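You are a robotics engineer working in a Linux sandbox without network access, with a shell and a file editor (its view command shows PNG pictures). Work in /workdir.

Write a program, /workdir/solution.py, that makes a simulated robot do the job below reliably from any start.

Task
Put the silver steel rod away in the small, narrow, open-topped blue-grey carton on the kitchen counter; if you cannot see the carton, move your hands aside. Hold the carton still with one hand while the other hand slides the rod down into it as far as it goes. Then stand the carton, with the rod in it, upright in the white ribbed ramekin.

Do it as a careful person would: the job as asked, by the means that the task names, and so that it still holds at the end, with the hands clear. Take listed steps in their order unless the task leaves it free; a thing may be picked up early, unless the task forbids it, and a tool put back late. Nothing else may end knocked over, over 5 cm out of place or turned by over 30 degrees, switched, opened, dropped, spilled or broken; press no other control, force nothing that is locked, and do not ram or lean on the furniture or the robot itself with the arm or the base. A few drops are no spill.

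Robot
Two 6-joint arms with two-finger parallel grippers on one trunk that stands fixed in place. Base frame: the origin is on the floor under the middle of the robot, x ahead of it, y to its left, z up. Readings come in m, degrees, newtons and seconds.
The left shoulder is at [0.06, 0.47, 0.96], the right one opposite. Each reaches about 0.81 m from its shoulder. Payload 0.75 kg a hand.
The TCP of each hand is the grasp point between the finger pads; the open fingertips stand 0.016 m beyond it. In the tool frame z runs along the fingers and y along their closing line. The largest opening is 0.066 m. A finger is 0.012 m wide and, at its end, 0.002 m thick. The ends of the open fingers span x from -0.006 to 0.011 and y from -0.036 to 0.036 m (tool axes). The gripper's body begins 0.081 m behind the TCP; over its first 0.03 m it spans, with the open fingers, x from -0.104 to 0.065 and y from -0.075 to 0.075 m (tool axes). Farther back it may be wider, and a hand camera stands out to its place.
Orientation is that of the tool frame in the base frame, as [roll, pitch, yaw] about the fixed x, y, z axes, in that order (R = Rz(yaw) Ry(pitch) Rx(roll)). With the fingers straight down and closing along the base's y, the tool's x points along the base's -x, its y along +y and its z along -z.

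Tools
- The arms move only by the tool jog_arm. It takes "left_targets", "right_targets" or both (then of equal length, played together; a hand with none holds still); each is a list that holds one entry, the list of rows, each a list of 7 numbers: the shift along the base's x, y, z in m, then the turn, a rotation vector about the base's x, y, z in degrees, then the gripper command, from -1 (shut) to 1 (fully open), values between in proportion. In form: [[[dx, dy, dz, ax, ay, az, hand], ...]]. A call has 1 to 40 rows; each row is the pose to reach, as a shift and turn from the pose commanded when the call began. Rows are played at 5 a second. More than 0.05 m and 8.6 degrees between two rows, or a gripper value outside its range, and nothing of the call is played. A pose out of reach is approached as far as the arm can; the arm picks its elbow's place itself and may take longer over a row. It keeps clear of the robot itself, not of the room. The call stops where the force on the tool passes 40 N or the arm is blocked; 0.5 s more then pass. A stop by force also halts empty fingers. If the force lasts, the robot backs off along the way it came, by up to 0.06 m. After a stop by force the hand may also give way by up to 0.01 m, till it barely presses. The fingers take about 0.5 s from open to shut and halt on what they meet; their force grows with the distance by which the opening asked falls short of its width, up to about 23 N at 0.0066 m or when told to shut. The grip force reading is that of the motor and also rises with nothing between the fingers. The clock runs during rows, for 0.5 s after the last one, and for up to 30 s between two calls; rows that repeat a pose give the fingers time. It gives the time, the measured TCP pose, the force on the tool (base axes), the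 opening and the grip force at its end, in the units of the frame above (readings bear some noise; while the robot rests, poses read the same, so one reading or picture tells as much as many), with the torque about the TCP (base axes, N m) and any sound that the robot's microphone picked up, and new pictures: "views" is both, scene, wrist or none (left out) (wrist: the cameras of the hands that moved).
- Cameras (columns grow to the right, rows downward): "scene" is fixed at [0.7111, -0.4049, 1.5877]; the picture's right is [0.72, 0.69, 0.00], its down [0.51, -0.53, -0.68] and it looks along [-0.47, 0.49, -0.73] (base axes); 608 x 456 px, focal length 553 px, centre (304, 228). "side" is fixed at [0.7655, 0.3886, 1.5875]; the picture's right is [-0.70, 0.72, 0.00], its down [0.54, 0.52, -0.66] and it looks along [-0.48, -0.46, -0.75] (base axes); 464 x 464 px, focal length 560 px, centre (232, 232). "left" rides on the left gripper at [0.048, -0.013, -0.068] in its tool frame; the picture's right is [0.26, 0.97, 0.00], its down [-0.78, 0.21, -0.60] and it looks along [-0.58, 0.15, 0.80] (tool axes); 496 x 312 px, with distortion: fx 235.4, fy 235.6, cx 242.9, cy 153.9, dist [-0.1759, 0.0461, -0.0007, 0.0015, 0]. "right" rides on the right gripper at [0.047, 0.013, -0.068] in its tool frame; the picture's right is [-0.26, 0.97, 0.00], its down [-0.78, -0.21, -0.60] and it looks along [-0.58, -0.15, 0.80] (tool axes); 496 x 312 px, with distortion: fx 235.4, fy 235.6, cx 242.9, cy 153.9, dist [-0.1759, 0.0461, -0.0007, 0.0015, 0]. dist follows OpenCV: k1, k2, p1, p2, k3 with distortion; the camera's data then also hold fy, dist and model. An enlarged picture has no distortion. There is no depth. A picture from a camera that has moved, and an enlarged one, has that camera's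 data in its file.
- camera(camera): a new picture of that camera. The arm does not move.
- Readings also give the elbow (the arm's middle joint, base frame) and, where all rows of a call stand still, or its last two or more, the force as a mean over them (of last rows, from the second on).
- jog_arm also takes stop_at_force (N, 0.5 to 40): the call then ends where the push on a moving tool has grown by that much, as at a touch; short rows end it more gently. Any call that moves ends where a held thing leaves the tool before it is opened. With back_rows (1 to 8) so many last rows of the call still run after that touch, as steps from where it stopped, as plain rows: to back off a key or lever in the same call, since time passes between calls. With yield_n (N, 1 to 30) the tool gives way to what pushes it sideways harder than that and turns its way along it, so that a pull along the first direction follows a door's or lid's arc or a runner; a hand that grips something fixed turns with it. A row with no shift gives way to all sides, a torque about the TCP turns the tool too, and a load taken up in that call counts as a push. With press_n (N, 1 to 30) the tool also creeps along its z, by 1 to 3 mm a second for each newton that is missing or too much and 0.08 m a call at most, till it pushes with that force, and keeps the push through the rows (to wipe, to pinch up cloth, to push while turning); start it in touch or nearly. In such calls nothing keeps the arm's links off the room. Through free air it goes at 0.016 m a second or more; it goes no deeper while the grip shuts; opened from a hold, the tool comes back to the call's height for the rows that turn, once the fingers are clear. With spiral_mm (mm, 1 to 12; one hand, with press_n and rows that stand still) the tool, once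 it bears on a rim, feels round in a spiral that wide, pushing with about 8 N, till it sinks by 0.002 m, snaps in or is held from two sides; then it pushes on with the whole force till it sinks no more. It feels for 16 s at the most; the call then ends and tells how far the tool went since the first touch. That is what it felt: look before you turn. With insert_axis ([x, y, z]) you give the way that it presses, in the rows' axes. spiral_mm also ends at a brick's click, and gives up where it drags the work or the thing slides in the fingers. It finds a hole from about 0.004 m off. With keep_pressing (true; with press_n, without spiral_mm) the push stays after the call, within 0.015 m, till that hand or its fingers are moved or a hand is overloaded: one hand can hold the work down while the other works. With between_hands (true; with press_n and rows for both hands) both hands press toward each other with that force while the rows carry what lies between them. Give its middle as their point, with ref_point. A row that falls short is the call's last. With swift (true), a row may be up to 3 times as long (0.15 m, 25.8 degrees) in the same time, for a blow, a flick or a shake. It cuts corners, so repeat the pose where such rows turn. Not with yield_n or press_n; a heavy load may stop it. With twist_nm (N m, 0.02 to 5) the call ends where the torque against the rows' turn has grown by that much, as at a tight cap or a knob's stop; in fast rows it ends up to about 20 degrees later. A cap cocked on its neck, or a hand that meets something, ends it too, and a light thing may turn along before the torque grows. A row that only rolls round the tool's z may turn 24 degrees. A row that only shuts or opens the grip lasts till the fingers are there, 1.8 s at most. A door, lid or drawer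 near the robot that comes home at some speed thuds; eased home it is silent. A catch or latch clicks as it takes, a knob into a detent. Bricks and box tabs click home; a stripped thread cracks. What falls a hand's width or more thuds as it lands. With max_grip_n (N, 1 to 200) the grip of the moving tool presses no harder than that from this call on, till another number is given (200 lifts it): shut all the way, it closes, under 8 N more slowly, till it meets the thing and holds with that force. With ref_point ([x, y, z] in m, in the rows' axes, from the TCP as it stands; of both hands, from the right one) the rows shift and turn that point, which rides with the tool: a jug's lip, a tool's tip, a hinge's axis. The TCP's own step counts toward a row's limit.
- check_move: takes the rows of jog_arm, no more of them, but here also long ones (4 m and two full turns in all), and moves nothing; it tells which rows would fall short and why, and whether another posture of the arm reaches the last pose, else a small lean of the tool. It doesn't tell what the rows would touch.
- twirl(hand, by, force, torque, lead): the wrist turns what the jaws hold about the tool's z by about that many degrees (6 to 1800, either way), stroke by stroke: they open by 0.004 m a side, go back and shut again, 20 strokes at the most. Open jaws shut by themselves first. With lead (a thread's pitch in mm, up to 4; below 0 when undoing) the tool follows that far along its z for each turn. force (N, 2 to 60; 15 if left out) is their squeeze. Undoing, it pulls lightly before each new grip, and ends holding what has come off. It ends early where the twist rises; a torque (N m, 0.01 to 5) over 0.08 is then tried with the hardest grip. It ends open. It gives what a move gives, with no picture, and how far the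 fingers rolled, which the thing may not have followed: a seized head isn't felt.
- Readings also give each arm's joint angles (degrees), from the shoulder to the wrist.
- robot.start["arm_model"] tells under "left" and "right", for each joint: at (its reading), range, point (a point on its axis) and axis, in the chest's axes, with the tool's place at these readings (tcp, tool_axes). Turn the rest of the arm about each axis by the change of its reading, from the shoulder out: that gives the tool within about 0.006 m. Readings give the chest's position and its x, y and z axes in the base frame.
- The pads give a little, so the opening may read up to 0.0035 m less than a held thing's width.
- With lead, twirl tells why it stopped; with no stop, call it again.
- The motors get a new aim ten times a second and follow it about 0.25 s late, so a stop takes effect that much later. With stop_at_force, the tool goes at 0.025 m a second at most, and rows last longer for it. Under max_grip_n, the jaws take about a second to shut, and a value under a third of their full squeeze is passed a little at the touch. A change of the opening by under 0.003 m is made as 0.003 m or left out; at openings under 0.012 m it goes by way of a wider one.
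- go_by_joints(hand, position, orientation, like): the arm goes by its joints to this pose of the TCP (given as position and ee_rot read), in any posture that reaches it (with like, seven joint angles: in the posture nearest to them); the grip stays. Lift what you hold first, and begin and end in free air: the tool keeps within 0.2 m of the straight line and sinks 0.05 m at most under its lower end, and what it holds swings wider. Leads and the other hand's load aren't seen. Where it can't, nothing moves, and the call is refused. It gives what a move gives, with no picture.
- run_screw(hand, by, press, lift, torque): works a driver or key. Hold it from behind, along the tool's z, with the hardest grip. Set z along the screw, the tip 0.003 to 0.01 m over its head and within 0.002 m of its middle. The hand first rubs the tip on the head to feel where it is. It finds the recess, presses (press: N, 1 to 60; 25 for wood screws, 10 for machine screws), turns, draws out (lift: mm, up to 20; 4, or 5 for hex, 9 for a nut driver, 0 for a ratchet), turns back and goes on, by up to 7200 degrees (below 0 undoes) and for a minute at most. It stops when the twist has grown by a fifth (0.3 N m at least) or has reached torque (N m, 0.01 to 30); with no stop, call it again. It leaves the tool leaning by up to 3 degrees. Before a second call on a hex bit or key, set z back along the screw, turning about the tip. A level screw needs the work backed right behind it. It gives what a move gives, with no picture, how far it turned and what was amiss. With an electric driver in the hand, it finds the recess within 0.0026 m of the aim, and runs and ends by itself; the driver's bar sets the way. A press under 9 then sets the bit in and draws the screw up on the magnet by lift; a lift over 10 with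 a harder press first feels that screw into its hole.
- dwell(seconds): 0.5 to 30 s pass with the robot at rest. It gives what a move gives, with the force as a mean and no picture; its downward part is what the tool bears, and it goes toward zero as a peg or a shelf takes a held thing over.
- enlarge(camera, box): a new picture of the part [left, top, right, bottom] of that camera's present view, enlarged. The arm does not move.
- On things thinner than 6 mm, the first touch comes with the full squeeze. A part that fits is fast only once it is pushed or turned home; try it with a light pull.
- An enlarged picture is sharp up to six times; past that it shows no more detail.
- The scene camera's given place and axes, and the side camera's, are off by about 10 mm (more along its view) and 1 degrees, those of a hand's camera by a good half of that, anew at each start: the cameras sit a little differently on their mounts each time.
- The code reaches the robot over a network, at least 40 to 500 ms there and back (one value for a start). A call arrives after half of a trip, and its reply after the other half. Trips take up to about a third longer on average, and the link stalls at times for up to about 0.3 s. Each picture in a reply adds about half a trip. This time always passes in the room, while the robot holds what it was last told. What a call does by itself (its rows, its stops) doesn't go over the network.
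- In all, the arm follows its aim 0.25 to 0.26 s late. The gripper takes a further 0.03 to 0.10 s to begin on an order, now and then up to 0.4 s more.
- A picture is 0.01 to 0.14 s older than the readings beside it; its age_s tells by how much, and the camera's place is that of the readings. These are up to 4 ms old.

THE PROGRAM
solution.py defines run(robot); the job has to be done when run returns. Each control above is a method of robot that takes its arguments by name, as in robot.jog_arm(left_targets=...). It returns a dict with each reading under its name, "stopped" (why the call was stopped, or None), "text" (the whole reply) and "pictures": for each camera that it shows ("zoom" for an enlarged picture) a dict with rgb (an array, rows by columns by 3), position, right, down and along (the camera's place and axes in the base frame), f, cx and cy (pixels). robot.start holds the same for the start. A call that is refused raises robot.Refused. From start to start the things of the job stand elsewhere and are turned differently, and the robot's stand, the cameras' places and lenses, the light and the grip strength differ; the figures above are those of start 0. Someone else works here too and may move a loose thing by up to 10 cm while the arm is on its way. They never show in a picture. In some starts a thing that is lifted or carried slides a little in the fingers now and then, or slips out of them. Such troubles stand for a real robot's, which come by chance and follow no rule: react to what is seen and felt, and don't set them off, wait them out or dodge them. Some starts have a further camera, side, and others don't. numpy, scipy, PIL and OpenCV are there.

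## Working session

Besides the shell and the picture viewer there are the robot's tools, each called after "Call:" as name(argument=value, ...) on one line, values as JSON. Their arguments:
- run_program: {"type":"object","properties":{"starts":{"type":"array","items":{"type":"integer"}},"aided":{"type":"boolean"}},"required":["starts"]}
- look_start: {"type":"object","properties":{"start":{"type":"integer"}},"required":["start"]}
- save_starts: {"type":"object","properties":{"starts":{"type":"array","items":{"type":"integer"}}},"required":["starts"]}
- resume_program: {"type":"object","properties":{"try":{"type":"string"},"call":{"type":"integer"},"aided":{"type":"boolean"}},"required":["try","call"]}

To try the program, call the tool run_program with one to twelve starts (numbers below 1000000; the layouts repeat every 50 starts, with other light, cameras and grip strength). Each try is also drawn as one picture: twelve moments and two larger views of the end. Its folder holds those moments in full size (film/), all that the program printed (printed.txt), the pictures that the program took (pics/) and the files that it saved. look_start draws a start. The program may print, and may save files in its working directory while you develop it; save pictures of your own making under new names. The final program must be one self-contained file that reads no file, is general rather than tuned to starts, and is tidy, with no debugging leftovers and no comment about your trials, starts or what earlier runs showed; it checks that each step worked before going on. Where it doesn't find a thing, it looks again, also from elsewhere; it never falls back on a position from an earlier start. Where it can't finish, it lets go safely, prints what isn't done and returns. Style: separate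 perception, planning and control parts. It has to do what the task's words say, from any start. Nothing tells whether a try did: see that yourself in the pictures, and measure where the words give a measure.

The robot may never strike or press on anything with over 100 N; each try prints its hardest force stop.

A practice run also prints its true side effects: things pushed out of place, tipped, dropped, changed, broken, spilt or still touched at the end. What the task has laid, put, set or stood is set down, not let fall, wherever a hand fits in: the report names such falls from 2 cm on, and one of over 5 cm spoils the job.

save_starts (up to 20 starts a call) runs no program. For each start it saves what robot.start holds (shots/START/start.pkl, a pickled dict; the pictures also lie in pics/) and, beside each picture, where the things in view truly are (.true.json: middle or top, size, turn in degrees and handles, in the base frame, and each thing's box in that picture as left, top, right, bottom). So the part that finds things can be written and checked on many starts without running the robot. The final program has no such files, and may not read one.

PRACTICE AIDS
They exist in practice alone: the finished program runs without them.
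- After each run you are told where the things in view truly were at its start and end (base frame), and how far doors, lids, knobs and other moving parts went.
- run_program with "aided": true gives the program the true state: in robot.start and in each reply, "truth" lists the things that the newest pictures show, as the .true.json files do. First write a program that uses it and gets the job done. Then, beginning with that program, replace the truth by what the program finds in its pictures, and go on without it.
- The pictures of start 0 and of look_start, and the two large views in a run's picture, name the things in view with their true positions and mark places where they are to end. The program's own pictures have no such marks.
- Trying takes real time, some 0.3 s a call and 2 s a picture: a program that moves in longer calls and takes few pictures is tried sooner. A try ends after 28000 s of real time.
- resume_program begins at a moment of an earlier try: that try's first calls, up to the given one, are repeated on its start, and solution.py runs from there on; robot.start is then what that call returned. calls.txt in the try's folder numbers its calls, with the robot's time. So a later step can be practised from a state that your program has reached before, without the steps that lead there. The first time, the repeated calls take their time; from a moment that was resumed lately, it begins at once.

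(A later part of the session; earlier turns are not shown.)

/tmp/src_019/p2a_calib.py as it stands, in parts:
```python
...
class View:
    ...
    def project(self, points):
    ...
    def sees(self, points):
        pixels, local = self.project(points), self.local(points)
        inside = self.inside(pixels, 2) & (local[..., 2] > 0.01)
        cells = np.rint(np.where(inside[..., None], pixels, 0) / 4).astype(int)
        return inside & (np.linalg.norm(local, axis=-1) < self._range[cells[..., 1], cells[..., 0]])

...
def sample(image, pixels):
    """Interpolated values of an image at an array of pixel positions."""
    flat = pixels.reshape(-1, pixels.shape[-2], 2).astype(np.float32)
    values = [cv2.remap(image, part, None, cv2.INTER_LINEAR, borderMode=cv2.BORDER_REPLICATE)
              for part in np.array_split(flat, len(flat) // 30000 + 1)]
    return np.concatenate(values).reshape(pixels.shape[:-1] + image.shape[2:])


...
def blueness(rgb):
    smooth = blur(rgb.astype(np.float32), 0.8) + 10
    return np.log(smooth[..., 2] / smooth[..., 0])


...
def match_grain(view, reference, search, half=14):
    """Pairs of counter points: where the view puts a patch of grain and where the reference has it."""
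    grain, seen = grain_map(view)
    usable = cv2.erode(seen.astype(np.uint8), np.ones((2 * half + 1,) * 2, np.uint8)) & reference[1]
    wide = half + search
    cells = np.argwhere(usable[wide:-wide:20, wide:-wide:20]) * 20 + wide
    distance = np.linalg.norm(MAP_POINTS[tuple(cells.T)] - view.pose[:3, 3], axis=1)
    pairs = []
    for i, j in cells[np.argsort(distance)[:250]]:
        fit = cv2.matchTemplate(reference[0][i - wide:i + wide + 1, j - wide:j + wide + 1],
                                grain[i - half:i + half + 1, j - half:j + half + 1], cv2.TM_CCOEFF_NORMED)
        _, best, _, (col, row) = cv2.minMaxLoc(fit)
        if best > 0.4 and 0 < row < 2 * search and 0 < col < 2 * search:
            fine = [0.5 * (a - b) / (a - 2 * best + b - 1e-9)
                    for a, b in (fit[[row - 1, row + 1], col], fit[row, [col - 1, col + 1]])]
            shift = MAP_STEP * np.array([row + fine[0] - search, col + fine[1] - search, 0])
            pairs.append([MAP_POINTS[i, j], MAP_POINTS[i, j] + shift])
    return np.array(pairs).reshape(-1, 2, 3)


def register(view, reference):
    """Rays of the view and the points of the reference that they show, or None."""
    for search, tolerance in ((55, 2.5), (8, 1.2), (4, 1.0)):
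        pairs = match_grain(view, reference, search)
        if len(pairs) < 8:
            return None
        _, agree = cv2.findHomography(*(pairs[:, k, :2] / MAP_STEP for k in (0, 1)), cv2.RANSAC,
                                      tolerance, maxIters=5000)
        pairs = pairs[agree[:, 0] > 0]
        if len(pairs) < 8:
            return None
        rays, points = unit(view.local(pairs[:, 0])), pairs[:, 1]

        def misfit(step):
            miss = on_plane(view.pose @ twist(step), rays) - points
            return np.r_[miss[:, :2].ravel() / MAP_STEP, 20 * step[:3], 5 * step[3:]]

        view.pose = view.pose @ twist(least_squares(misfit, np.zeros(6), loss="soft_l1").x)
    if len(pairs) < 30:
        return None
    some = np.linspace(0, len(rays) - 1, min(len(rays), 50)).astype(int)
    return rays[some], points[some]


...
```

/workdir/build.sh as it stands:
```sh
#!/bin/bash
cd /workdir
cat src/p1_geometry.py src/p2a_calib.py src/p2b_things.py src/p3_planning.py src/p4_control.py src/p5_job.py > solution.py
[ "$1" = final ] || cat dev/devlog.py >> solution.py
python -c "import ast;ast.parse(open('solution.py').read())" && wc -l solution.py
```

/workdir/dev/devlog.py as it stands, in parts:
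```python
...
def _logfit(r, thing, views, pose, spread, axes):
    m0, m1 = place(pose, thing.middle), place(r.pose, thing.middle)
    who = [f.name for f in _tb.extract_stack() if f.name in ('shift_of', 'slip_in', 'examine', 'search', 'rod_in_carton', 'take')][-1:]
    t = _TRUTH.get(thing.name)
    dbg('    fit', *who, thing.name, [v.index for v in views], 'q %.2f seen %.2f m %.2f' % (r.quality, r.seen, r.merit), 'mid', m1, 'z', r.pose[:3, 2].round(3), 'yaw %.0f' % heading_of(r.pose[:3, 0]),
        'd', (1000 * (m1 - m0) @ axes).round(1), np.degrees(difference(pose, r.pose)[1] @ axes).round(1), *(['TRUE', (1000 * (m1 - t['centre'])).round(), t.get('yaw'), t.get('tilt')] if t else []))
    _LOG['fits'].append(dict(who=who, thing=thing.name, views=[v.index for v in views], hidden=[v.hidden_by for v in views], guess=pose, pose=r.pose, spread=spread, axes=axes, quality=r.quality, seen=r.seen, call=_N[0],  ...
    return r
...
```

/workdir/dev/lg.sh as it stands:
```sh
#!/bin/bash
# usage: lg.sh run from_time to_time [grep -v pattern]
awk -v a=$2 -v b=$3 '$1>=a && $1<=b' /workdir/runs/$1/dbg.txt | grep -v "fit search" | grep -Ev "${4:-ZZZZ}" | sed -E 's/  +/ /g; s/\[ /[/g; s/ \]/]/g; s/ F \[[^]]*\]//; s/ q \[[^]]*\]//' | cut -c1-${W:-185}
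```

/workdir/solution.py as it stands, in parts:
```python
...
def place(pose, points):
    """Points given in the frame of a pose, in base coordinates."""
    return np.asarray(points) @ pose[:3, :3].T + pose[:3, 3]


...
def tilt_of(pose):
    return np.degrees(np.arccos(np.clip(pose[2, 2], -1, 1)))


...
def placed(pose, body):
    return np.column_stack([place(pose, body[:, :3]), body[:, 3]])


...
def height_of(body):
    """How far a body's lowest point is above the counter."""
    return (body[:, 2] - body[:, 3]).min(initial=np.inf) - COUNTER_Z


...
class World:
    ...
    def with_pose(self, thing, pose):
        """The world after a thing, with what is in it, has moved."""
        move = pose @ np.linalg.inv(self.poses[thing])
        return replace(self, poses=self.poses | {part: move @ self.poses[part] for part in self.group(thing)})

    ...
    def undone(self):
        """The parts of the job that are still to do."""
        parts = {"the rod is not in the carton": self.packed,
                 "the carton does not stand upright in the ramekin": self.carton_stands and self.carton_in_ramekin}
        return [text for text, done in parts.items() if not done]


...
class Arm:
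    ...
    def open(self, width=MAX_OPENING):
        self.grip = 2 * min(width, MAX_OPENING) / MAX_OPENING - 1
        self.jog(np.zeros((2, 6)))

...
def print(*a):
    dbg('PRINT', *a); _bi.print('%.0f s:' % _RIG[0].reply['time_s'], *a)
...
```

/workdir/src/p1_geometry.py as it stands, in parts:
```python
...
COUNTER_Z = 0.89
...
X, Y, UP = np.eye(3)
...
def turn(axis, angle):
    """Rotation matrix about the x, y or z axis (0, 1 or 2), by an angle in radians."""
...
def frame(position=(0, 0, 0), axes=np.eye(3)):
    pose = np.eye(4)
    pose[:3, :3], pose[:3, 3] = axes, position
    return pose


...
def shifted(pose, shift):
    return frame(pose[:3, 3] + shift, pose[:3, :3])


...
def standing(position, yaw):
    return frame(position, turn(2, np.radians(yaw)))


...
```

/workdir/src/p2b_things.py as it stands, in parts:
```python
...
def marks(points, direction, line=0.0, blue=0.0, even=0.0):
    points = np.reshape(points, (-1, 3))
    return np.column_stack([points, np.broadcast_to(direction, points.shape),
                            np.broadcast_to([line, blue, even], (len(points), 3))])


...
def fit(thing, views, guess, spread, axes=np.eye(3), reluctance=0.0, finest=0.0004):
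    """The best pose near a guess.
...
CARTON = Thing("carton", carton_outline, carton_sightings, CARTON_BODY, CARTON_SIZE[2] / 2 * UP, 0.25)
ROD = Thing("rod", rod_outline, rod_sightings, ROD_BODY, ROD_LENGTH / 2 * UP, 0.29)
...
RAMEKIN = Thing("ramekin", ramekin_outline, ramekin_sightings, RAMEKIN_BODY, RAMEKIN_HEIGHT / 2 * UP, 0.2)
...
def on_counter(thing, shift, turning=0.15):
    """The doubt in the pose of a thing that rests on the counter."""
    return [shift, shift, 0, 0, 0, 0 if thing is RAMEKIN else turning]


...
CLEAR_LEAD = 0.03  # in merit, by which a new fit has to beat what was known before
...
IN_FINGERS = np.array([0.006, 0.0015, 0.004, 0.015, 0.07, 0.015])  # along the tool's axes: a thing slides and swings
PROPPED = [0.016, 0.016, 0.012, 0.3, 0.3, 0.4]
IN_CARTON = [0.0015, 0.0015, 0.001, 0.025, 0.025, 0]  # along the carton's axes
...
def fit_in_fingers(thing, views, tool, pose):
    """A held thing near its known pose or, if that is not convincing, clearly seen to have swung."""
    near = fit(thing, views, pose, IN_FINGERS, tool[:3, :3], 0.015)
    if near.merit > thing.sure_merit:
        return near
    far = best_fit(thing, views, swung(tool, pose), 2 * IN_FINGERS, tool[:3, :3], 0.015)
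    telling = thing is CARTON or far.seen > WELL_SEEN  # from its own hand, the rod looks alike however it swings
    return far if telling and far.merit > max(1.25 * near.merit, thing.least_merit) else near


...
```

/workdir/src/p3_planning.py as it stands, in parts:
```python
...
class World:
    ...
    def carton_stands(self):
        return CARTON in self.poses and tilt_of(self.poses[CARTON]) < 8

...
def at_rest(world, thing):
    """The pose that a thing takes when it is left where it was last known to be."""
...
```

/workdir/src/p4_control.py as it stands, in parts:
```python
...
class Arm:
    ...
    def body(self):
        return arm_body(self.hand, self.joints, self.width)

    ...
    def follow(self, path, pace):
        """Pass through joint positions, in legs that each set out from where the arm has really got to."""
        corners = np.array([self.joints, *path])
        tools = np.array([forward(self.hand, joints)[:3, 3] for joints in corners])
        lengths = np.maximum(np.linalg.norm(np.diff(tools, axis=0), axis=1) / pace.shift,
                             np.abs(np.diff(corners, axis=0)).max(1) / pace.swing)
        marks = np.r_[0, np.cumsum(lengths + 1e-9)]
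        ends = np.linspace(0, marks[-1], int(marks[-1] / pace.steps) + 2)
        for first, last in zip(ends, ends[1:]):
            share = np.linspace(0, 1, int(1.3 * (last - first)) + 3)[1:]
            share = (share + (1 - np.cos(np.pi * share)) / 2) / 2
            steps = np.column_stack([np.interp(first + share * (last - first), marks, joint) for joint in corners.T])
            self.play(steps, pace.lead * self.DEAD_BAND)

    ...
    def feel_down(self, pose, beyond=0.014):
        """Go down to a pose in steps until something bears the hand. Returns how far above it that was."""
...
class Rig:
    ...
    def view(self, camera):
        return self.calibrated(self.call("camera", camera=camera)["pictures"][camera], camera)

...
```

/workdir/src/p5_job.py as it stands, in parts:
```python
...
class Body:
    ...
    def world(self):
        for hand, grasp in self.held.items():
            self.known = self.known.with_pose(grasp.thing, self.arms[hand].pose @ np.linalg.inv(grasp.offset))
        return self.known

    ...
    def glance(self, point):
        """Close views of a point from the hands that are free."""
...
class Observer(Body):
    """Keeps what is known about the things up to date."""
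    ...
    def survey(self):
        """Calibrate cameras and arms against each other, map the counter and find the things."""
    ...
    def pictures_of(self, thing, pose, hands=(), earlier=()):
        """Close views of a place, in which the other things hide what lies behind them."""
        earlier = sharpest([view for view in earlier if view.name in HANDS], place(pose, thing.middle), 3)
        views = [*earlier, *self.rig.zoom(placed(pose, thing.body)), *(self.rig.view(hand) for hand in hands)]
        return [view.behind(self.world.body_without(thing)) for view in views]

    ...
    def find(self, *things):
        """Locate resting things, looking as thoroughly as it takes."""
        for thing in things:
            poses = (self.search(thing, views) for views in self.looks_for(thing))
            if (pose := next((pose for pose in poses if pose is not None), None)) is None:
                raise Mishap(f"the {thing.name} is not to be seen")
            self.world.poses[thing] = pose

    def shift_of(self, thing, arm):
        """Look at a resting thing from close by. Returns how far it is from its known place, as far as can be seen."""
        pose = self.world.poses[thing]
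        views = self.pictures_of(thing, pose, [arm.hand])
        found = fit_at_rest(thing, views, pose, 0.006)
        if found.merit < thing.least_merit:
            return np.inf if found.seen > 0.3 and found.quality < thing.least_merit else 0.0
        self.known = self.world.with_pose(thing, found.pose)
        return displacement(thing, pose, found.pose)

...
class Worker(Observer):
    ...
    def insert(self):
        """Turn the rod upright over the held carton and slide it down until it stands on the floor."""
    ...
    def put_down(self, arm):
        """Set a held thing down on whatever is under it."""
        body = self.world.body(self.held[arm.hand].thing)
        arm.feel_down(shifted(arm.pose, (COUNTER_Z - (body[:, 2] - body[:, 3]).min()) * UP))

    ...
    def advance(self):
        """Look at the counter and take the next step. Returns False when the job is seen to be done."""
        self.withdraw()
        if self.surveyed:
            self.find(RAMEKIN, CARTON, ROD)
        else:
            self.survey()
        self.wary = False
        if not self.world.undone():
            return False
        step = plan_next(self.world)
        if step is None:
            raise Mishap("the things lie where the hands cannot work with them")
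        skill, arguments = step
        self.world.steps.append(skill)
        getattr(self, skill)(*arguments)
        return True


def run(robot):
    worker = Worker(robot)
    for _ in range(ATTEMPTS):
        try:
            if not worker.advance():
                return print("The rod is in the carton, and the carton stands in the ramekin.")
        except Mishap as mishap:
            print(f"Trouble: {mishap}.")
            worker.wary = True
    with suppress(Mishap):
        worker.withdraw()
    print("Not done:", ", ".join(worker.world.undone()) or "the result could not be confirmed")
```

```bash
cd /workdir; cp -r src /tmp/src_025; python - <<'E'
import sys; sys.path.insert(0,'dev'); from sub import sub
sub('p2b_things.py','''PROPPED = [0.016''','''TIPPED = [0.006, 0.006, 0.003, 0.1, 0.1, 0.08]
PROPPED = [0.016''')
sub('p2b_things.py','''    return far if telling and far.merit > max(1.25 * near.merit, thing.least_merit) else near''',
'''    possible = height_of(placed(far.pose, thing.body)) > -0.008
    return far if telling and possible and far.merit > max(1.25 * near.merit, thing.least_merit) else near''')
sub('p3_planning.py','tilt_of(self.poses[CARTON]) < 8','tilt_of(self.poses[CARTON]) < 5')
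sub('p5_job.py','''    def shift_of(self, thing, arm):''','''    def measure_tilt(self):
        """Look at the standing carton from close by, since a slight tilt does not show from a single viewpoint."""
        pose = at_rest(self.world, CARTON)
        views = self.pictures_of(CARTON, pose, earlier=self.glance(place(pose, CARTON.middle)))
        upright, tipped = (fit(CARTON, views, pose, doubt) for doubt in (on_counter(CARTON, 0.006), TIPPED))
        if tipped.merit > max(upright.merit + CLEAR_LEAD, CARTON.least_merit):
            self.world.poses[CARTON] = tipped.pose

    def shift_of(self, thing, arm):''')
sub('p5_job.py','''        if self.surveyed:
            self.find(RAMEKIN, CARTON, ROD)
        else:
            self.survey()
''','''        if self.surveyed:
            self.find(RAMEKIN, CARTON)
            if self.world.carton_stands and self.world.carton_in_ramekin:
                self.measure_tilt()
            self.find(ROD)
        else:
            self.survey()
''')
E
grep -n "carton_stands" src/*; sed -i "s/'shift_of', 'slip_in', 'examine'/'measure_tilt', 'shift_of', 'slip_in', 'examine'/" dev/devlog.py; ./build.sh
cat >> solution.py <<'E'
Observer.rod_offered = True
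E
```

```text
src/p3_planning.py:63:    def carton_stands(self):
src/p3_planning.py:78:                 "the carton does not stand upright in the ramekin": self.carton_stands and self.carton_in_ramekin}
src/p3_planning.py:361:    if not world.carton_stands or world.carton_in_ramekin:
src/p5_job.py:355:            if self.world.carton_stands and self.world.carton_in_ramekin:
1919 solution.py
```

Call:
resume_program(try="025_start106", call=178, aided=true)

```text
start 106: the program ran to its end; ended at 512 s after 41 calls; force stops 0; side effects: none; picture: runs/026_start106/film.png
truly, at the start (base frame, m): eyelet setter middle [0.39, 0.25, 0.895], turned -90.0 degrees; open eyelet setter carton middle [0.624, 0.135, 0.925], turned 93.0 degrees; eyelet setters carton top [0.624, 0.135, 0.894], turned 93.0 degrees; ramekin middle [0.495, -0.17, 0.913], turned -144.0 degrees
truly, at the end (base frame, m): eyelet setter middle [0.493, -0.184, 0.962], turned 171.0 degrees; open eyelet setter carton middle [0.496, -0.174, 0.935], turned 85.0 degrees; eyelet setters carton top [0.497, -0.17, 0.904], turned 85.0 degrees; ramekin middle [0.495, -0.17, 0.913], turned -144.0 degrees; tea towel middle [0.568, -0.7, 0.893], its own corners [[0.454, -0.867, 0.891], [0.459, -0.865, 0.893], [0.458, -0.859, 0.894], [0.458, -0.854, 0.896]], 27% lying open
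truly, parts that move: left beige cupboard door turns from 0 (shut) to 100 (open) degrees: 0 at the start, 0 to 0 on the way, 0 at the end
497 s: The rod is in the carton, and the carton stands in the ramekin.
```

```bash
cd /workdir; python - <<'E'
import sys; sys.path.insert(0,'dev'); from sub import sub
sub('p5_job.py','''            self.find(RAMEKIN, CARTON)
            if self.world.carton_stands and self.world.carton_in_ramekin:
                self.measure_tilt()
            self.find(ROD)
        else:
            self.survey()
        self.wary = False
''','''            self.find(RAMEKIN, CARTON, ROD)
        else:
            self.survey()
        self.wary = False
        if not self.world.undone():
            self.measure_tilt()
''')
sub('p5_job.py','''            self.world.poses[CARTON] = tipped.pose
''','''            self.known = self.world.with_pose(CARTON, tipped.pose)
            self.find(ROD)
''')
E
./build.sh
cat >> solution.py <<'E'
Observer.rod_offered = True
E
```

```text
1919 solution.py
```

Call:
resume_program(try="025_start106", call=178, aided=true)

```text
start 106: the program ran to its end; ended at 643 s after 101 calls; force stops 0; side effects: none; picture: runs/027_start106/film.png
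truly, at the start (base frame, m): eyelet setter middle [0.39, 0.25, 0.895], turned -90.0 degrees; open eyelet setter carton middle [0.624, 0.135, 0.925], turned 93.0 degrees; eyelet setters carton top [0.624, 0.135, 0.894], turned 93.0 degrees; ramekin middle [0.495, -0.17, 0.913], turned -144.0 degrees
truly, at the end (base frame, m): eyelet setter middle [0.494, -0.175, 0.961], turned 170.0 degrees; open eyelet setter carton middle [0.495, -0.169, 0.933], turned 86.0 degrees; eyelet setters carton top [0.495, -0.169, 0.902], turned 86.0 degrees; ramekin middle [0.495, -0.17, 0.913], turned -144.0 degrees; tea towel middle [0.568, -0.7, 0.893], its own corners [[0.454, -0.867, 0.891], [0.459, -0.865, 0.893], [0.458, -0.859, 0.894], [0.458, -0.854, 0.896]], 27% lying open
642 s: The rod is in the carton, and the carton stands in the ramekin.
```

```bash
cd /workdir; W=210 dev/lg.sh 027_start106 490 650 'fit examine' | head -90
```

```text
 492.1 #29 right at [0.3367 -0.22 1.0821] miss [-0.7 0.2 4.4] [-2. -0.2 0.1] w 0.0657
 496.9 #30 right at [0.235 -0.5929 1.1459] miss [-0.6 0.1 6.4] [0.3 -1. -0.2] w 0.0657
 496.9 > find #31 ramekin carton rod
 496.9 fit rod_in_carton rod [22] q 0.50 seen 1.00 m 0.39 mid [0.492 -0.1905 0.9543] z [0.033 0.259 -0.965] yaw -96 d [-2.7 0.4 1.9] [2.8 -2.3 -0.] TRUE [-1. -6. -8.] 171.0 160
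 496.9 > glance #41 
 523.5 #43 left at [0.4328 -0.0899 0.9749] miss [-0.7 0.9 -17.5] [1.3 0.6 -0.2] w 0.066
 530.2 #45 left at [0.2751 0.451 1.1587] miss [1.5 -0.3 19.2] [-0. -1.8 0.] w 0.066
 538.0 #47 right at [0.4185 -0.2342 1.0121] miss [-0.1 -1.3 -6.8] [-0.4 0.5 0.1] w 0.0657
 545.1 #49 right at [0.2353 -0.5916 1.146] miss [-0.3 1.3 6.5] [-0.4 -0.6 -0.] w 0.0657
 545.1 fit measure_tilt carton [23, 24, 25] q 0.30 seen 2.10 m 0.27 mid [0.4983 -0.1742 0.933] z [0. 0. 1.] yaw 84 d [3.7 8.5 0.] [0. 0. -1.2] TRUE [2. -0. -2.] 85.0 8
 545.1 fit measure_tilt carton [23, 24, 25] q 0.48 seen 2.08 m 0.42 mid [0.4985 -0.1729 0.9343] z [-0.006 -0.132 0.991] yaw 84 d [3.9 9.8 1.3] [7.6 -0.3 -0.9] TRUE [3. 1. -1.] 85.0 8
 545.1 > find #50 rod
 545.1 fit rod_in_carton rod [27] q 0.61 seen 1.00 m 0.47 mid [0.4946 -0.1861 0.9644] z [0.01 0.18 -0.984] yaw -96 d [-2.3 1.1 2.7] [3.5 -3.6 0.] TRUE [2. -2. 2.] 171.0 160
 545.1 rss 288 front 0.31 clutter [[0.48, -0.45], [0.48, -0.42], [0.69, -0.36], [0.69, -0.33], [0.72, -0.39], [0.72, -0.36], [0.75, -0.39], [0.75, -0.36]]
 545.1 > deliver #52 right carton p45 w22 c0.4
 545.1 > take #52 right carton p45 w22 c0.4
 556.6 #54 right at [0.4853 -0.2213 1.0208] miss [1. -0.3 -12.4] [-0.2 1.6 0.1] w 0.0498
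 556.6 fit shift_of carton [28, 29] q 0.52 seen 1.40 m 0.43 mid [0.4985 -0.1731 0.9343] z [-0.007 -0.132 0.991] yaw 84 d [-0. -0.1 0.] [-0. 0. -0.3] TRUE [3. 1. -1.] 85.0 8
 556.6 fit shift_of carton [28, 29] q 0.52 seen 1.41 m 0.43 mid [0.4985 -0.173 0.9343] z [-0.008 -0.132 0.991] yaw 84 d [-0.1 -0.1 0.] [0. -0. -0.6] TRUE [2. 1. -1.] 85.0 8
 556.6 fit shift_of carton [28, 29] q 0.33 seen 1.26 m 0.27 mid [0.4948 -0.1827 0.925] z [0. 0. 1.] yaw 85 d [-3.7 -9.6 0.] [0. 0. 40.] TRUE [-1. -9. -10.] 85.0 8
 561.6 #57 right at [0.4908 -0.2169 0.9919] miss [-1.2 -0.3 -0.7] [-0.2 0.3 0.2] w 0.0498
 563.9 #58 right at [0.4941 -0.2149 0.9831] miss [-0.1 0.1 -0.1] [0. -0.2 -0.1] w 0.0498
 563.9 fit shift_of carton [30, 31] q 0.55 seen 1.41 m 0.45 mid [0.4986 -0.1729 0.9343] z [-0.007 -0.132 0.991] yaw 84 d [0.1 0.1 0.] [-0. 0. 0.2] TRUE [3. 1. -1.] 85.0 8
 563.9 fit shift_of carton [30, 31] q 0.52 seen 1.42 m 0.43 mid [0.4987 -0.1729 0.9343] z [-0.008 -0.132 0.991] yaw 84 d [0.2 0.1 0.] [0. 0. -0.1] TRUE [3. 1. -1.] 85.0 8
 563.9 fit shift_of carton [30, 31] q 0.33 seen 1.31 m 0.27 mid [0.4987 -0.1729 0.925] z [0. 0. 1.] yaw 83 d [0.2 0.1 0.] [0. 0. -51.9] TRUE [3. 1. -10.] 85.0 8
 569.1 #61 right at [0.4959 -0.1883 0.9631] miss [-1.1 -0. 0.5] [0. 0.1 0.] w 0.0498
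 571.5 #62 right at [0.4979 -0.1797 0.9554] miss [-0.1 -0.3 -0.5] [-0.3 -0.2 0.2] w 0.0498
 571.5 > close #62 right 
 573.8 < close None 0.0207
 573.8 fit take carton [32, 33] q 0.43 seen 1.23 m 0.34 mid [0.4992 -0.1731 0.9343] z [-0.022 -0.131 0.991] yaw 82 d [-0.3 -0. 0.] [0. 0. -2.3] TRUE [2. 1. -1.] 83.0 8
 573.8 > carry #65 right ramekin
 573.8 fit shift_of ramekin [34, 35] q 0.37 seen 1.38 m 0.30 mid [0.4978 -0.1669 0.913] z [0. 0. 1.] yaw 0 d [-0.5 1.2 0.] [0. 0. 0.] TRUE [3. 3. -0.] -144.0 0
 573.8 fit shift_of ramekin [34, 35] q 0.37 seen 1.38 m 0.30 mid [0.4978 -0.1669 0.913] z [0. 0. 1.] yaw 0 d [-0.5 1.2 0.] [0. 0. 0.] TRUE [3. 3. -0.] -144.0 0
 578.3 #68 right at [0.4987 -0.1795 0.9623] miss [-0. -0.2 -0.8] [-0.1 0.2 0.] w 0.0207
 578.3 fit slip_in carton [36, 37] q 0.43 seen 1.30 m 0.35 mid [0.499 -0.174 0.9392] z [-0.02 -0.136 0.991] yaw 82 d [1.8 -0. 0.3] [0.1 -0.4 0.] TRUE [2. -0. -2.] 83.0 8
 578.3 fit shift_of ramekin [38, 39] q 0.41 seen 1.46 m 0.34 mid [0.4978 -0.1667 0.913] z [0. 0. 1.] yaw 0 d [0.1 0.2 0.] [0. 0. 0.] TRUE [3. 3. -0.] -144.0 0
 578.3 fit shift_of ramekin [38, 39] q 0.41 seen 1.46 m 0.34 mid [0.4978 -0.1667 0.913] z [0. 0. 1.] yaw 0 d [0. 0.2 0.] [0. 0. 0.] TRUE [3. 3. -0.] -144.0 0
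 583.4 #73 right at [0.4978 -0.1697 0.9625] miss [-0.1 0.6 -0.7] [0.2 0.3 0.4] w 0.0207
 583.4 fit slip_in carton [40, 41] q 0.46 seen 1.35 m 0.38 mid [0.4978 -0.1662 0.94] z [0.004 -0.016 1.] yaw 84 d [-1.6 -0.3 -0.1] [0. -0.4 -0.] TRUE [2. 2. -1.] 86.0 1
 583.4 fit shift_of ramekin [42, 43] q 0.42 seen 1.42 m 0.35 mid [0.4979 -0.1671 0.913] z [0. 0. 1.] yaw 0 d [0.1 -0.3 0.] [0. 0. 0.] TRUE [3. 3. -0.] -144.0 0
 583.4 fit shift_of ramekin [42, 43] q 0.42 seen 1.42 m 0.35 mid [0.4979 -0.1671 0.913] z [0. 0. 1.] yaw 0 d [0.1 -0.4 0.] [0. 0. 0.] TRUE [3. 3. -0.] -144.0 0
 583.4 > feel_down #77 right 
 588.2 #78 right at [0.4962 -0.1712 0.9551] miss [-1.4 -1.1 -3.4] [-0.6 0.3 -0.4] w 0.0207
 590.3 #79 right at [0.4989 -0.1701 0.9546] miss [1.2 -0. 3.5] [0.6 -0.4 -0.2] w 0.0207
 592.3 #80 right at [0.4984 -0.1701 0.9546] miss [0.7 -0. 3.9] [0.3 -0.4 0.3] w 0.0207
 593.4 < feel_down -0.0009539395622140089 0.0207
 593.4 > let_go #81 right
 598.8 #84 right at [0.4968 -0.2002 0.9908] miss [0.6 2.1 2.8] [-0. 0.1 0.2] w 0.0489
 601.3 #85 right at [0.4868 -0.2093 1.041] miss [0.9 -0.7 3.] [0.1 -0.2 -0.3] w 0.0489
 607.9 #86 right at [0.2356 -0.5913 1.1503] miss [-0. 1.7 10.8] [-1. 0. 1.1] w 0.0489
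 607.9 > withdraw #86 
 607.9 > let_go #86 left
 607.9 > let_go #86 right
 607.9 > find #86 ramekin carton rod
 607.9 fit rod_in_carton rod [49] q 0.65 seen 1.00 m 0.50 mid [0.4965 -0.1735 0.9605] z [0.01 0.212 -0.977] yaw -96 d [-0.9 -1.3 0.1] [4. 0.6 -0.] TRUE [2. 1. -0.] 170.0 167
 607.9 > glance #92 
 620.6 #94 left at [0.433 -0.0763 0.9736] miss [-1.9 0.2 -18.8] [1.6 1.2 -0.2] w 0.066
 627.3 #96 left at [0.2745 0.45 1.1592] miss [0.9 -1.3 19.7] [0.1 -1.8 0.] w 0.066
 635.3 #98 right at [0.422 -0.2194 1.0141] miss [-0.3 -0.1 -4.9] [-0.5 0.4 -0.1] w 0.0657
 642.5 #100 right at [0.2347 -0.592 1.1464] miss [-0.9 0.9 6.9] [-0.2 -0.6 -0.1] w 0.0657
 642.5 fit measure_tilt carton [50, 51, 52] q 0.53 seen 2.07 m 0.46 mid [0.4972 -0.1674 0.933] z [0. 0. 1.] yaw 85 d [-0. -0. 0.] [0. 0. 0.6] TRUE [2. 2. 0.] 86.0 0
 642.5 fit measure_tilt carton [50, 51, 52] q 0.53 seen 2.07 m 0.46 mid [0.4972 -0.1674 0.933] z [0.002 -0.001 1.] yaw 86 d [-0.1 0. -0.] [0. 0.1 0.9] TRUE [2. 2. -0.] 86.0 0
 642.5 PRINT The rod is in the carton, and the carton stands in the ramekin.
 642.5 cpu 24.680961194 calls 101 pictures 53 rss 288
```

```bash
cd /workdir; ./build.sh final; awk 'length>120{print FILENAME": "FNR": "length": "$0}' src/*.py; python -m pyflakes solution.py 2>&1 | head; python -m pycodestyle --max-line-length=120 solution.py 2>&1 | head -20; python - <<'E'
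import re,ast
s=open('solution.py').read(); t=ast.parse(s)
names=set()
for n in ast.walk(t):
    if isinstance(n,(ast.FunctionDef,ast.ClassDef)): names.add(n.name)
    if isinstance(n,ast.Name) and isinstance(n.ctx,ast.Store): names.add(n.id)
    if isinstance(n,ast.Attribute) and isinstance(n.ctx,ast.Store): names.add(n.attr)
    if isinstance(n,ast.arg): names.add(n.arg)
    if isinstance(n,ast.alias): names.add(n.asname or n.name)
for x in sorted(names):
    if len(re.findall(r'\b'+re.escape(x)+r'\b',s))<2: print('unused',x)
E
grep -n -B3 -A1 '^# =====' solution.py | grep -v '^--' | cut -c1-80 | head -90
```

```text
1828 solution.py
src/p2a_calib.py: 234: 121:             blues.setdefault(view.name, []).extend(sample(blueness(view.rgb), view.project(counter))[view.sees(counter)])
src/p2b_things.py: 32: 121:             rows += [marks(edge, along, line=1), marks(edge - aside, along, blue=1), marks(edge + aside, along, blue=-1)]
src/p2b_things.py: 199: 125:     return [standing([*point[:2], COUNTER_Z + 0.04], yaw) @ frame(axes=turn(1, tilt) @ turn(2, roll)) @ frame(-CARTON.middle)
src/p3_planning.py: 172: 121:     """Joint positions that lead through free air from one posture to another, or None. A load stays over the counter."""
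src/p3_planning.py: 251: 121:     """The cost and the tool poses of the lowest way to lift a grasped thing, bring it over a goal and leave it there."""
python3.13: No module named pyflakes
python3.13: No module named pycodestyle
unused run
19-from scipy.spatial.distance import cdist
20-from scipy.spatial.transform import Rotation
21-
22:# ===========================================================================
23-# Geometry and kinematics
24:# ===========================================================================
25-
186-    return (cdist(body[:, :3], others[:, :3]) - body[:, 3:] - others[:, 3]).
187-
188-
189:# ==========================================================================
190-# Perception: pictures and self-calibration
191:# ==========================================================================
192-
428-        return sum(view.name == hand for view, _, _ in self.matches)
429-
430-
431:# ==========================================================================
432-# Perception: the three things
433:# ==========================================================================
434-
777-    return far if telling and possible and far.merit > max(1.25 * near.merit
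778-
779-
780:# ==========================================================================
781-# Perception: the rest of the counter
782:# ==========================================================================
783-
807-    return front, grid[foreign & ~bare & (grid[..., 0] > front + 0.03)]
808-
809-
810:# ==========================================================================
811-# Planning
812:# ==========================================================================
813-
1265-    return None
1266-
1267-
1268:# =========================================================================
1269-# Control: the arms and cameras
1270:# =========================================================================
1271-
1443-        return [self.calibrated(self.call("enlarge", camera="scene", box=bo
1444-
1445-
1446:# =========================================================================
1447-# Control: looking, handling and the job
1448:# =========================================================================
1449-
```

```bash
cd /workdir; python - <<'E'
import sys; sys.path.insert(0,'dev'); from sub import sub
sub('p2a_calib.py','''            blues.setdefault(view.name, []).extend(sample(blueness(view.rgb), view.project(counter))[view.sees(counter)])
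''','''            blue = sample(blueness(view.rgb), view.project(counter))
            blues.setdefault(view.name, []).extend(blue[view.sees(counter)])
''')
sub('p2a_calib.py','''        fit = cv2.matchTemplate(reference[0][i - wide:i + wide + 1, j - wide:j + wide + 1],
                                grain[i - half:i + half + 1, j - half:j + half + 1], cv2.TM_CCOEFF_NORMED)
        _, best, _, (col, row) = cv2.minMaxLoc(fit)''','''        scores = cv2.matchTemplate(reference[0][i - wide:i + wide + 1, j - wide:j + wide + 1],
                                   grain[i - half:i + half + 1, j - half:j + half + 1], cv2.TM_CCOEFF_NORMED)
        _, best, _, (col, row) = cv2.minMaxLoc(scores)''')
sub('p2a_calib.py','(fit[[row - 1, row + 1], col], fit[row, [col - 1, col + 1]])','(scores[[row - 1, row + 1], col], scores[row, [col - 1, col + 1]])')
sub('p2a_calib.py','''        pairs = pairs[agree[:, 0] > 0]
        if len(pairs) < 8:
            return None
''','''        if agree is None or agree.sum() < 8:
            return None
        pairs = pairs[agree[:, 0] > 0]
''')
sub('p2b_things.py','''            rows += [marks(edge, along, line=1), marks(edge - aside, along, blue=1), marks(edge + aside, along, blue=-1)]
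''','''            rows += [marks(edge, along, line=1),
                     marks(edge - aside, along, blue=1), marks(edge + aside, along, blue=-1)]
''')
sub('p2b_things.py','''    return [standing([*point[:2], COUNTER_Z + 0.04], yaw) @ frame(axes=turn(1, tilt) @ turn(2, roll)) @ frame(-CARTON.middle)
''','''    middle = [*point[:2], COUNTER_Z + 0.04]
    return [standing(middle, yaw) @ frame(axes=turn(1, tilt) @ turn(2, roll)) @ frame(-CARTON.middle)
''')
sub('p3_planning.py','"""Joint positions that lead through free air from one posture to another, or None. A load stays over the counter."""','"""Joint positions through free air from one posture to another, or None. A load is kept over the counter."""')
sub('p3_planning.py','"""The cost and the tool poses of the lowest way to lift a grasped thing, bring it over a goal and leave it there."""','"""The cost and the tool poses of the lowest way to lift a grasped thing and bring it over a goal."""')
sub('p4_control.py','''        marks = np.r_[0, np.cumsum(lengths + 1e-9)]
        ends = np.linspace(0, marks[-1], int(marks[-1] / pace.steps) + 2)''','''        times = np.r_[0, np.cumsum(lengths + 1e-9)]
        ends = np.linspace(0, times[-1], int(times[-1] / pace.steps) + 2)''')
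sub('p4_control.py','(last - first), marks, joint)','(last - first), times, joint)')
sub('p5_job.py','''        body = self.world.body(self.held[arm.hand].thing)
        arm.feel_down(shifted(arm.pose, (COUNTER_Z - (body[:, 2] - body[:, 3]).min()) * UP))''','''        arm.feel_down(shifted(arm.pose, -height_of(self.world.body(self.held[arm.hand].thing)) * UP))''')
sub('p5_job.py','''                return print("The rod is in the carton, and the carton stands in the ramekin.")
''','''                print("The rod is in the carton, and the carton stands in the ramekin.")
                return
''')
E
python - <<'E'
import cv2,numpy as np
a=np.random.rand(20,2)*100; H,m=cv2.findHomography(a,a+1,cv2.RANSAC,1.0); print(m.dtype,m.sum(),m.max())
a=np.zeros((20,2)); print(cv2.findHomography(a,a+1,cv2.RANSAC,1.0))
E
./build.sh final; awk 'length>120{print FILENAME": "FNR": "length": "$0}' src/*.py; ./build.sh
```

```text
uint8 20 1
(None, array([[0],
       [0],
       [0],
       [0],
       [0],
       [0],
       [0],
       [0],
       [0],
       [0],
       [0],
       [0],
       [0],
       [0],
       [0],
       [0],
       [0],
       [0],
       [0],
       [0]], dtype=uint8))
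1831 solution.py
1922 solution.py
```

Call:
run_program(starts=[109,110,111,112,113,114,115,116], aided=true)

```text
start 109: the program ran to its end; ended at 475 s after 237 calls; force stops 0; side effects: none; picture: runs/028_start109/film.png
truly, at the start (base frame, m): eyelet setter middle [0.39, 0.25, 0.895], turned -90.0 degrees; open eyelet setter carton middle [0.557, 0.118, 0.925], turned -46.0 degrees; eyelet setters carton top [0.557, 0.118, 0.894], turned -46.0 degrees; ramekin middle [0.536, -0.056, 0.913], turned -84.0 degrees
truly, at the end (base frame, m): eyelet setter middle [0.54, -0.051, 0.962], turned -70.0 degrees; open eyelet setter carton middle [0.537, -0.058, 0.933], turned -95.0 degrees; eyelet setters carton top [0.537, -0.058, 0.902], turned -95.0 degrees; ramekin middle [0.536, -0.056, 0.913], turned -84.0 degrees; tea towel middle [0.568, -0.7, 0.893], its own corners [[0.454, -0.867, 0.891], [0.459, -0.865, 0.893], [0.458, -0.859, 0.894], [0.458, -0.854, 0.896]], 27% lying open
222 s: Trouble: the rod is not where it was seen before.
475 s: The rod is in the carton, and the carton stands in the ramekin.

start 110: the program ran to its end; ended at 666 s after 324 calls; force stops 0; side effects: none; picture: runs/028_start110/film.png
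truly, at the start (base frame, m): eyelet setter middle [0.39, 0.15, 0.895], turned -90.0 degrees; open eyelet setter carton middle [0.602, 0.044, 0.925], turned 22.0 degrees; eyelet setters carton top [0.602, 0.044, 0.894], turned 22.0 degrees; ramekin middle [0.363, -0.177, 0.913], turned 90.0 degrees
truly, at the end (base frame, m): eyelet setter middle [0.367, -0.17, 0.962], turned -4.0 degrees; open eyelet setter carton middle [0.364, -0.177, 0.933], turned 84.0 degrees; eyelet setters carton top [0.364, -0.177, 0.902], turned 84.0 degrees; ramekin middle [0.363, -0.177, 0.913], turned 90.0 degrees
249 s: Trouble: the rod is not where it was seen before.
665 s: The rod is in the carton, and the carton stands in the ramekin.

start 111: the program ran to its end; ended at 451 s after 230 calls; force stops 0; side effects: none; picture: runs/028_start111/film.png
truly, at the start (base frame, m): eyelet setter middle [0.34, 0.25, 0.895], turned -90.0 degrees; open eyelet setter carton middle [0.332, 0.063, 0.925], turned -102.0 degrees; eyelet setters carton top [0.332, 0.063, 0.894], turned -102.0 degrees; ramekin middle [0.563, -0.141, 0.913], turned -34.0 degrees
truly, at the end (base frame, m): eyelet setter middle [0.559, -0.144, 0.962], turned 129.0 degrees; open eyelet setter carton middle [0.565, -0.141, 0.933], turned -130.0 degrees; eyelet setters carton top [0.565, -0.141, 0.902], turned -130.0 degrees; ramekin middle [0.563, -0.141, 0.913], turned -34.0 degrees; tea towel middle [0.518, -0.7, 0.893], its own corners [[0.404, -0.867, 0.891], [0.409, -0.865, 0.893], [0.408, -0.859, 0.894], [0.408, -0.854, 0.896]], 27% lying open
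451 s: The rod is in the carton, and the carton stands in the ramekin.

start 112: the program ran to its end; ended at 997 s after 495 calls; force stops 0; side effects: none; picture: runs/028_start112/film.png
truly, at the start (base frame, m): eyelet setter middle [0.44, 0.2, 0.895], turned -90.0 degrees; open eyelet setter carton middle [0.654, 0.046, 0.925], turned 147.0 degrees; eyelet setters carton top [0.654, 0.046, 0.894], turned 147.0 degrees; ramekin middle [0.565, -0.272, 0.913], turned 69.0 degrees
truly, at the end (base frame, m): eyelet setter middle [0.57, -0.268, 0.96], turned 51.0 degrees; open eyelet setter carton middle [0.566, -0.272, 0.933], turned 61.0 degrees; eyelet setters carton top [0.566, -0.272, 0.902], turned 61.0 degrees; ramekin middle [0.565, -0.272, 0.913], turned 69.0 degrees
344 s: Trouble: the right arm was stopped: stopped in row 9 (right hand): the held thing left the tool; the commanded pose is now the measured one.
428 s: Trouble: the left arm was stopped: stopped in row 13 (left hand): the held thing left the tool; the commanded pose is now the measured one.
520 s: Trouble: there is no way to carry the carton.
601 s: Trouble: the carton is not where it was seen before.
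689 s: Trouble: there is no way to carry the carton.
997 s: The rod is in the carton, and the carton stands in the ramekin.

start 113: the program ran to its end; ended at 355 s after 172 calls; force stops 0; side effects: none; picture: runs/028_start113/film.png
truly, at the start (base frame, m): eyelet setter middle [0.39, 0.2, 0.895], turned -90.0 degrees; open eyelet setter carton middle [0.589, -0.016, 0.925], turned -26.0 degrees; eyelet setters carton top [0.589, -0.016, 0.894], turned -26.0 degrees; ramekin middle [0.571, -0.18, 0.913], turned 72.0 degrees
truly, at the end (base frame, m): eyelet setter middle [0.578, -0.183, 0.962], turned -177.0 degrees; open eyelet setter carton middle [0.571, -0.181, 0.933], turned -35.0 degrees; eyelet setters carton top [0.571, -0.181, 0.902], turned -35.0 degrees; ramekin middle [0.571, -0.18, 0.913], turned 72.0 degrees; tea towel middle [0.568, -0.75, 0.893], its own corners [[0.454, -0.917, 0.891], [0.459, -0.915, 0.893], [0.458, -0.908, 0.894], [0.458, -0.904, 0.896]], 27% lying open
354 s: The rod is in the carton, and the carton stands in the ramekin.

start 114: the program ran to its end; ended at 439 s after 207 calls; force stops 0; side effects: none; picture: runs/028_start114/film.png
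truly, at the start (base frame, m): eyelet setter middle [0.44, 0.25, 0.895], turned -90.0 degrees; open eyelet setter carton middle [0.682, 0.15, 0.925], turned 125.0 degrees; eyelet setters carton top [0.682, 0.15, 0.894], turned 125.0 degrees; ramekin middle [0.463, -0.193, 0.913], turned 175.0 degrees
truly, at the end (base frame, m): eyelet setter middle [0.463, -0.187, 0.962], turned 167.0 degrees; open eyelet setter carton middle [0.463, -0.194, 0.933], turned 72.0 degrees; eyelet setters carton top [0.463, -0.194, 0.902], turned 72.0 degrees; ramekin middle [0.463, -0.193, 0.913], turned 175.0 degrees
439 s: The rod is in the carton, and the carton stands in the ramekin.

start 115: the program ran to its end; ended at 575 s after 291 calls; force stops 0; side effects: none; picture: runs/028_start115/film.png
truly, at the start (base frame, m): eyelet setter middle [0.34, 0.2, 0.895], turned -90.0 degrees; open eyelet setter carton middle [0.41, -0.013, 0.925], turned -140.0 degrees; eyelet setters carton top [0.41, -0.013, 0.894], turned -140.0 degrees; ramekin middle [0.477, -0.251, 0.913], turned -63.0 degrees
truly, at the end (base frame, m): eyelet setter middle [0.47, -0.252, 0.961], turned -31.0 degrees; open eyelet setter carton middle [0.477, -0.253, 0.933], turned -179.0 degrees; eyelet setters carton top [0.477, -0.253, 0.902], turned -179.0 degrees; ramekin middle [0.477, -0.251, 0.913], turned -63.0 degrees; tea towel middle [0.518, -0.75, 0.893], its own corners [[0.404, -0.917, 0.891], [0.409, -0.915, 0.893], [0.408, -0.909, 0.894], [0.408, -0.904, 0.896]], 27% lying open
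180 s: Trouble: the left arm was stopped: stopped in row 10 (left hand): the held thing left the tool; the commanded pose is now the measured one.
304 s: Trouble: the left arm was stopped: stopped in row 10 (left hand): the held thing left the tool; the commanded pose is now the measured one.
575 s: The rod is in the carton, and the carton stands in the ramekin.

start 116: the program ran to its end; ended at 380 s after 191 calls; force stops 0; side effects: none; picture: runs/028_start116/film.png
truly, at the start (base frame, m): eyelet setter middle [0.39, 0.2, 0.895], turned -90.0 degrees; open eyelet setter carton middle [0.494, 0.232, 0.925], turned -104.0 degrees; eyelet setters carton top [0.494, 0.232, 0.894], turned -104.0 degrees; ramekin middle [0.337, -0.149, 0.913], turned -92.0 degrees
truly, at the end (base frame, m): eyelet setter middle [0.342, -0.155, 0.961], turned -177.0 degrees; open eyelet setter carton middle [0.338, -0.149, 0.933], turned -72.0 degrees; eyelet setters carton top [0.338, -0.149, 0.902], turned -72.0 degrees; ramekin middle [0.337, -0.149, 0.913], turned -92.0 degrees; tea towel middle [0.568, -0.75, 0.893], its own corners [[0.454, -0.917, 0.891], [0.459, -0.915, 0.893], [0.458, -0.908, 0.894], [0.458, -0.904, 0.896]], 27% lying open
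380 s: The rod is in the carton, and the carton stands in the ramekin.
```

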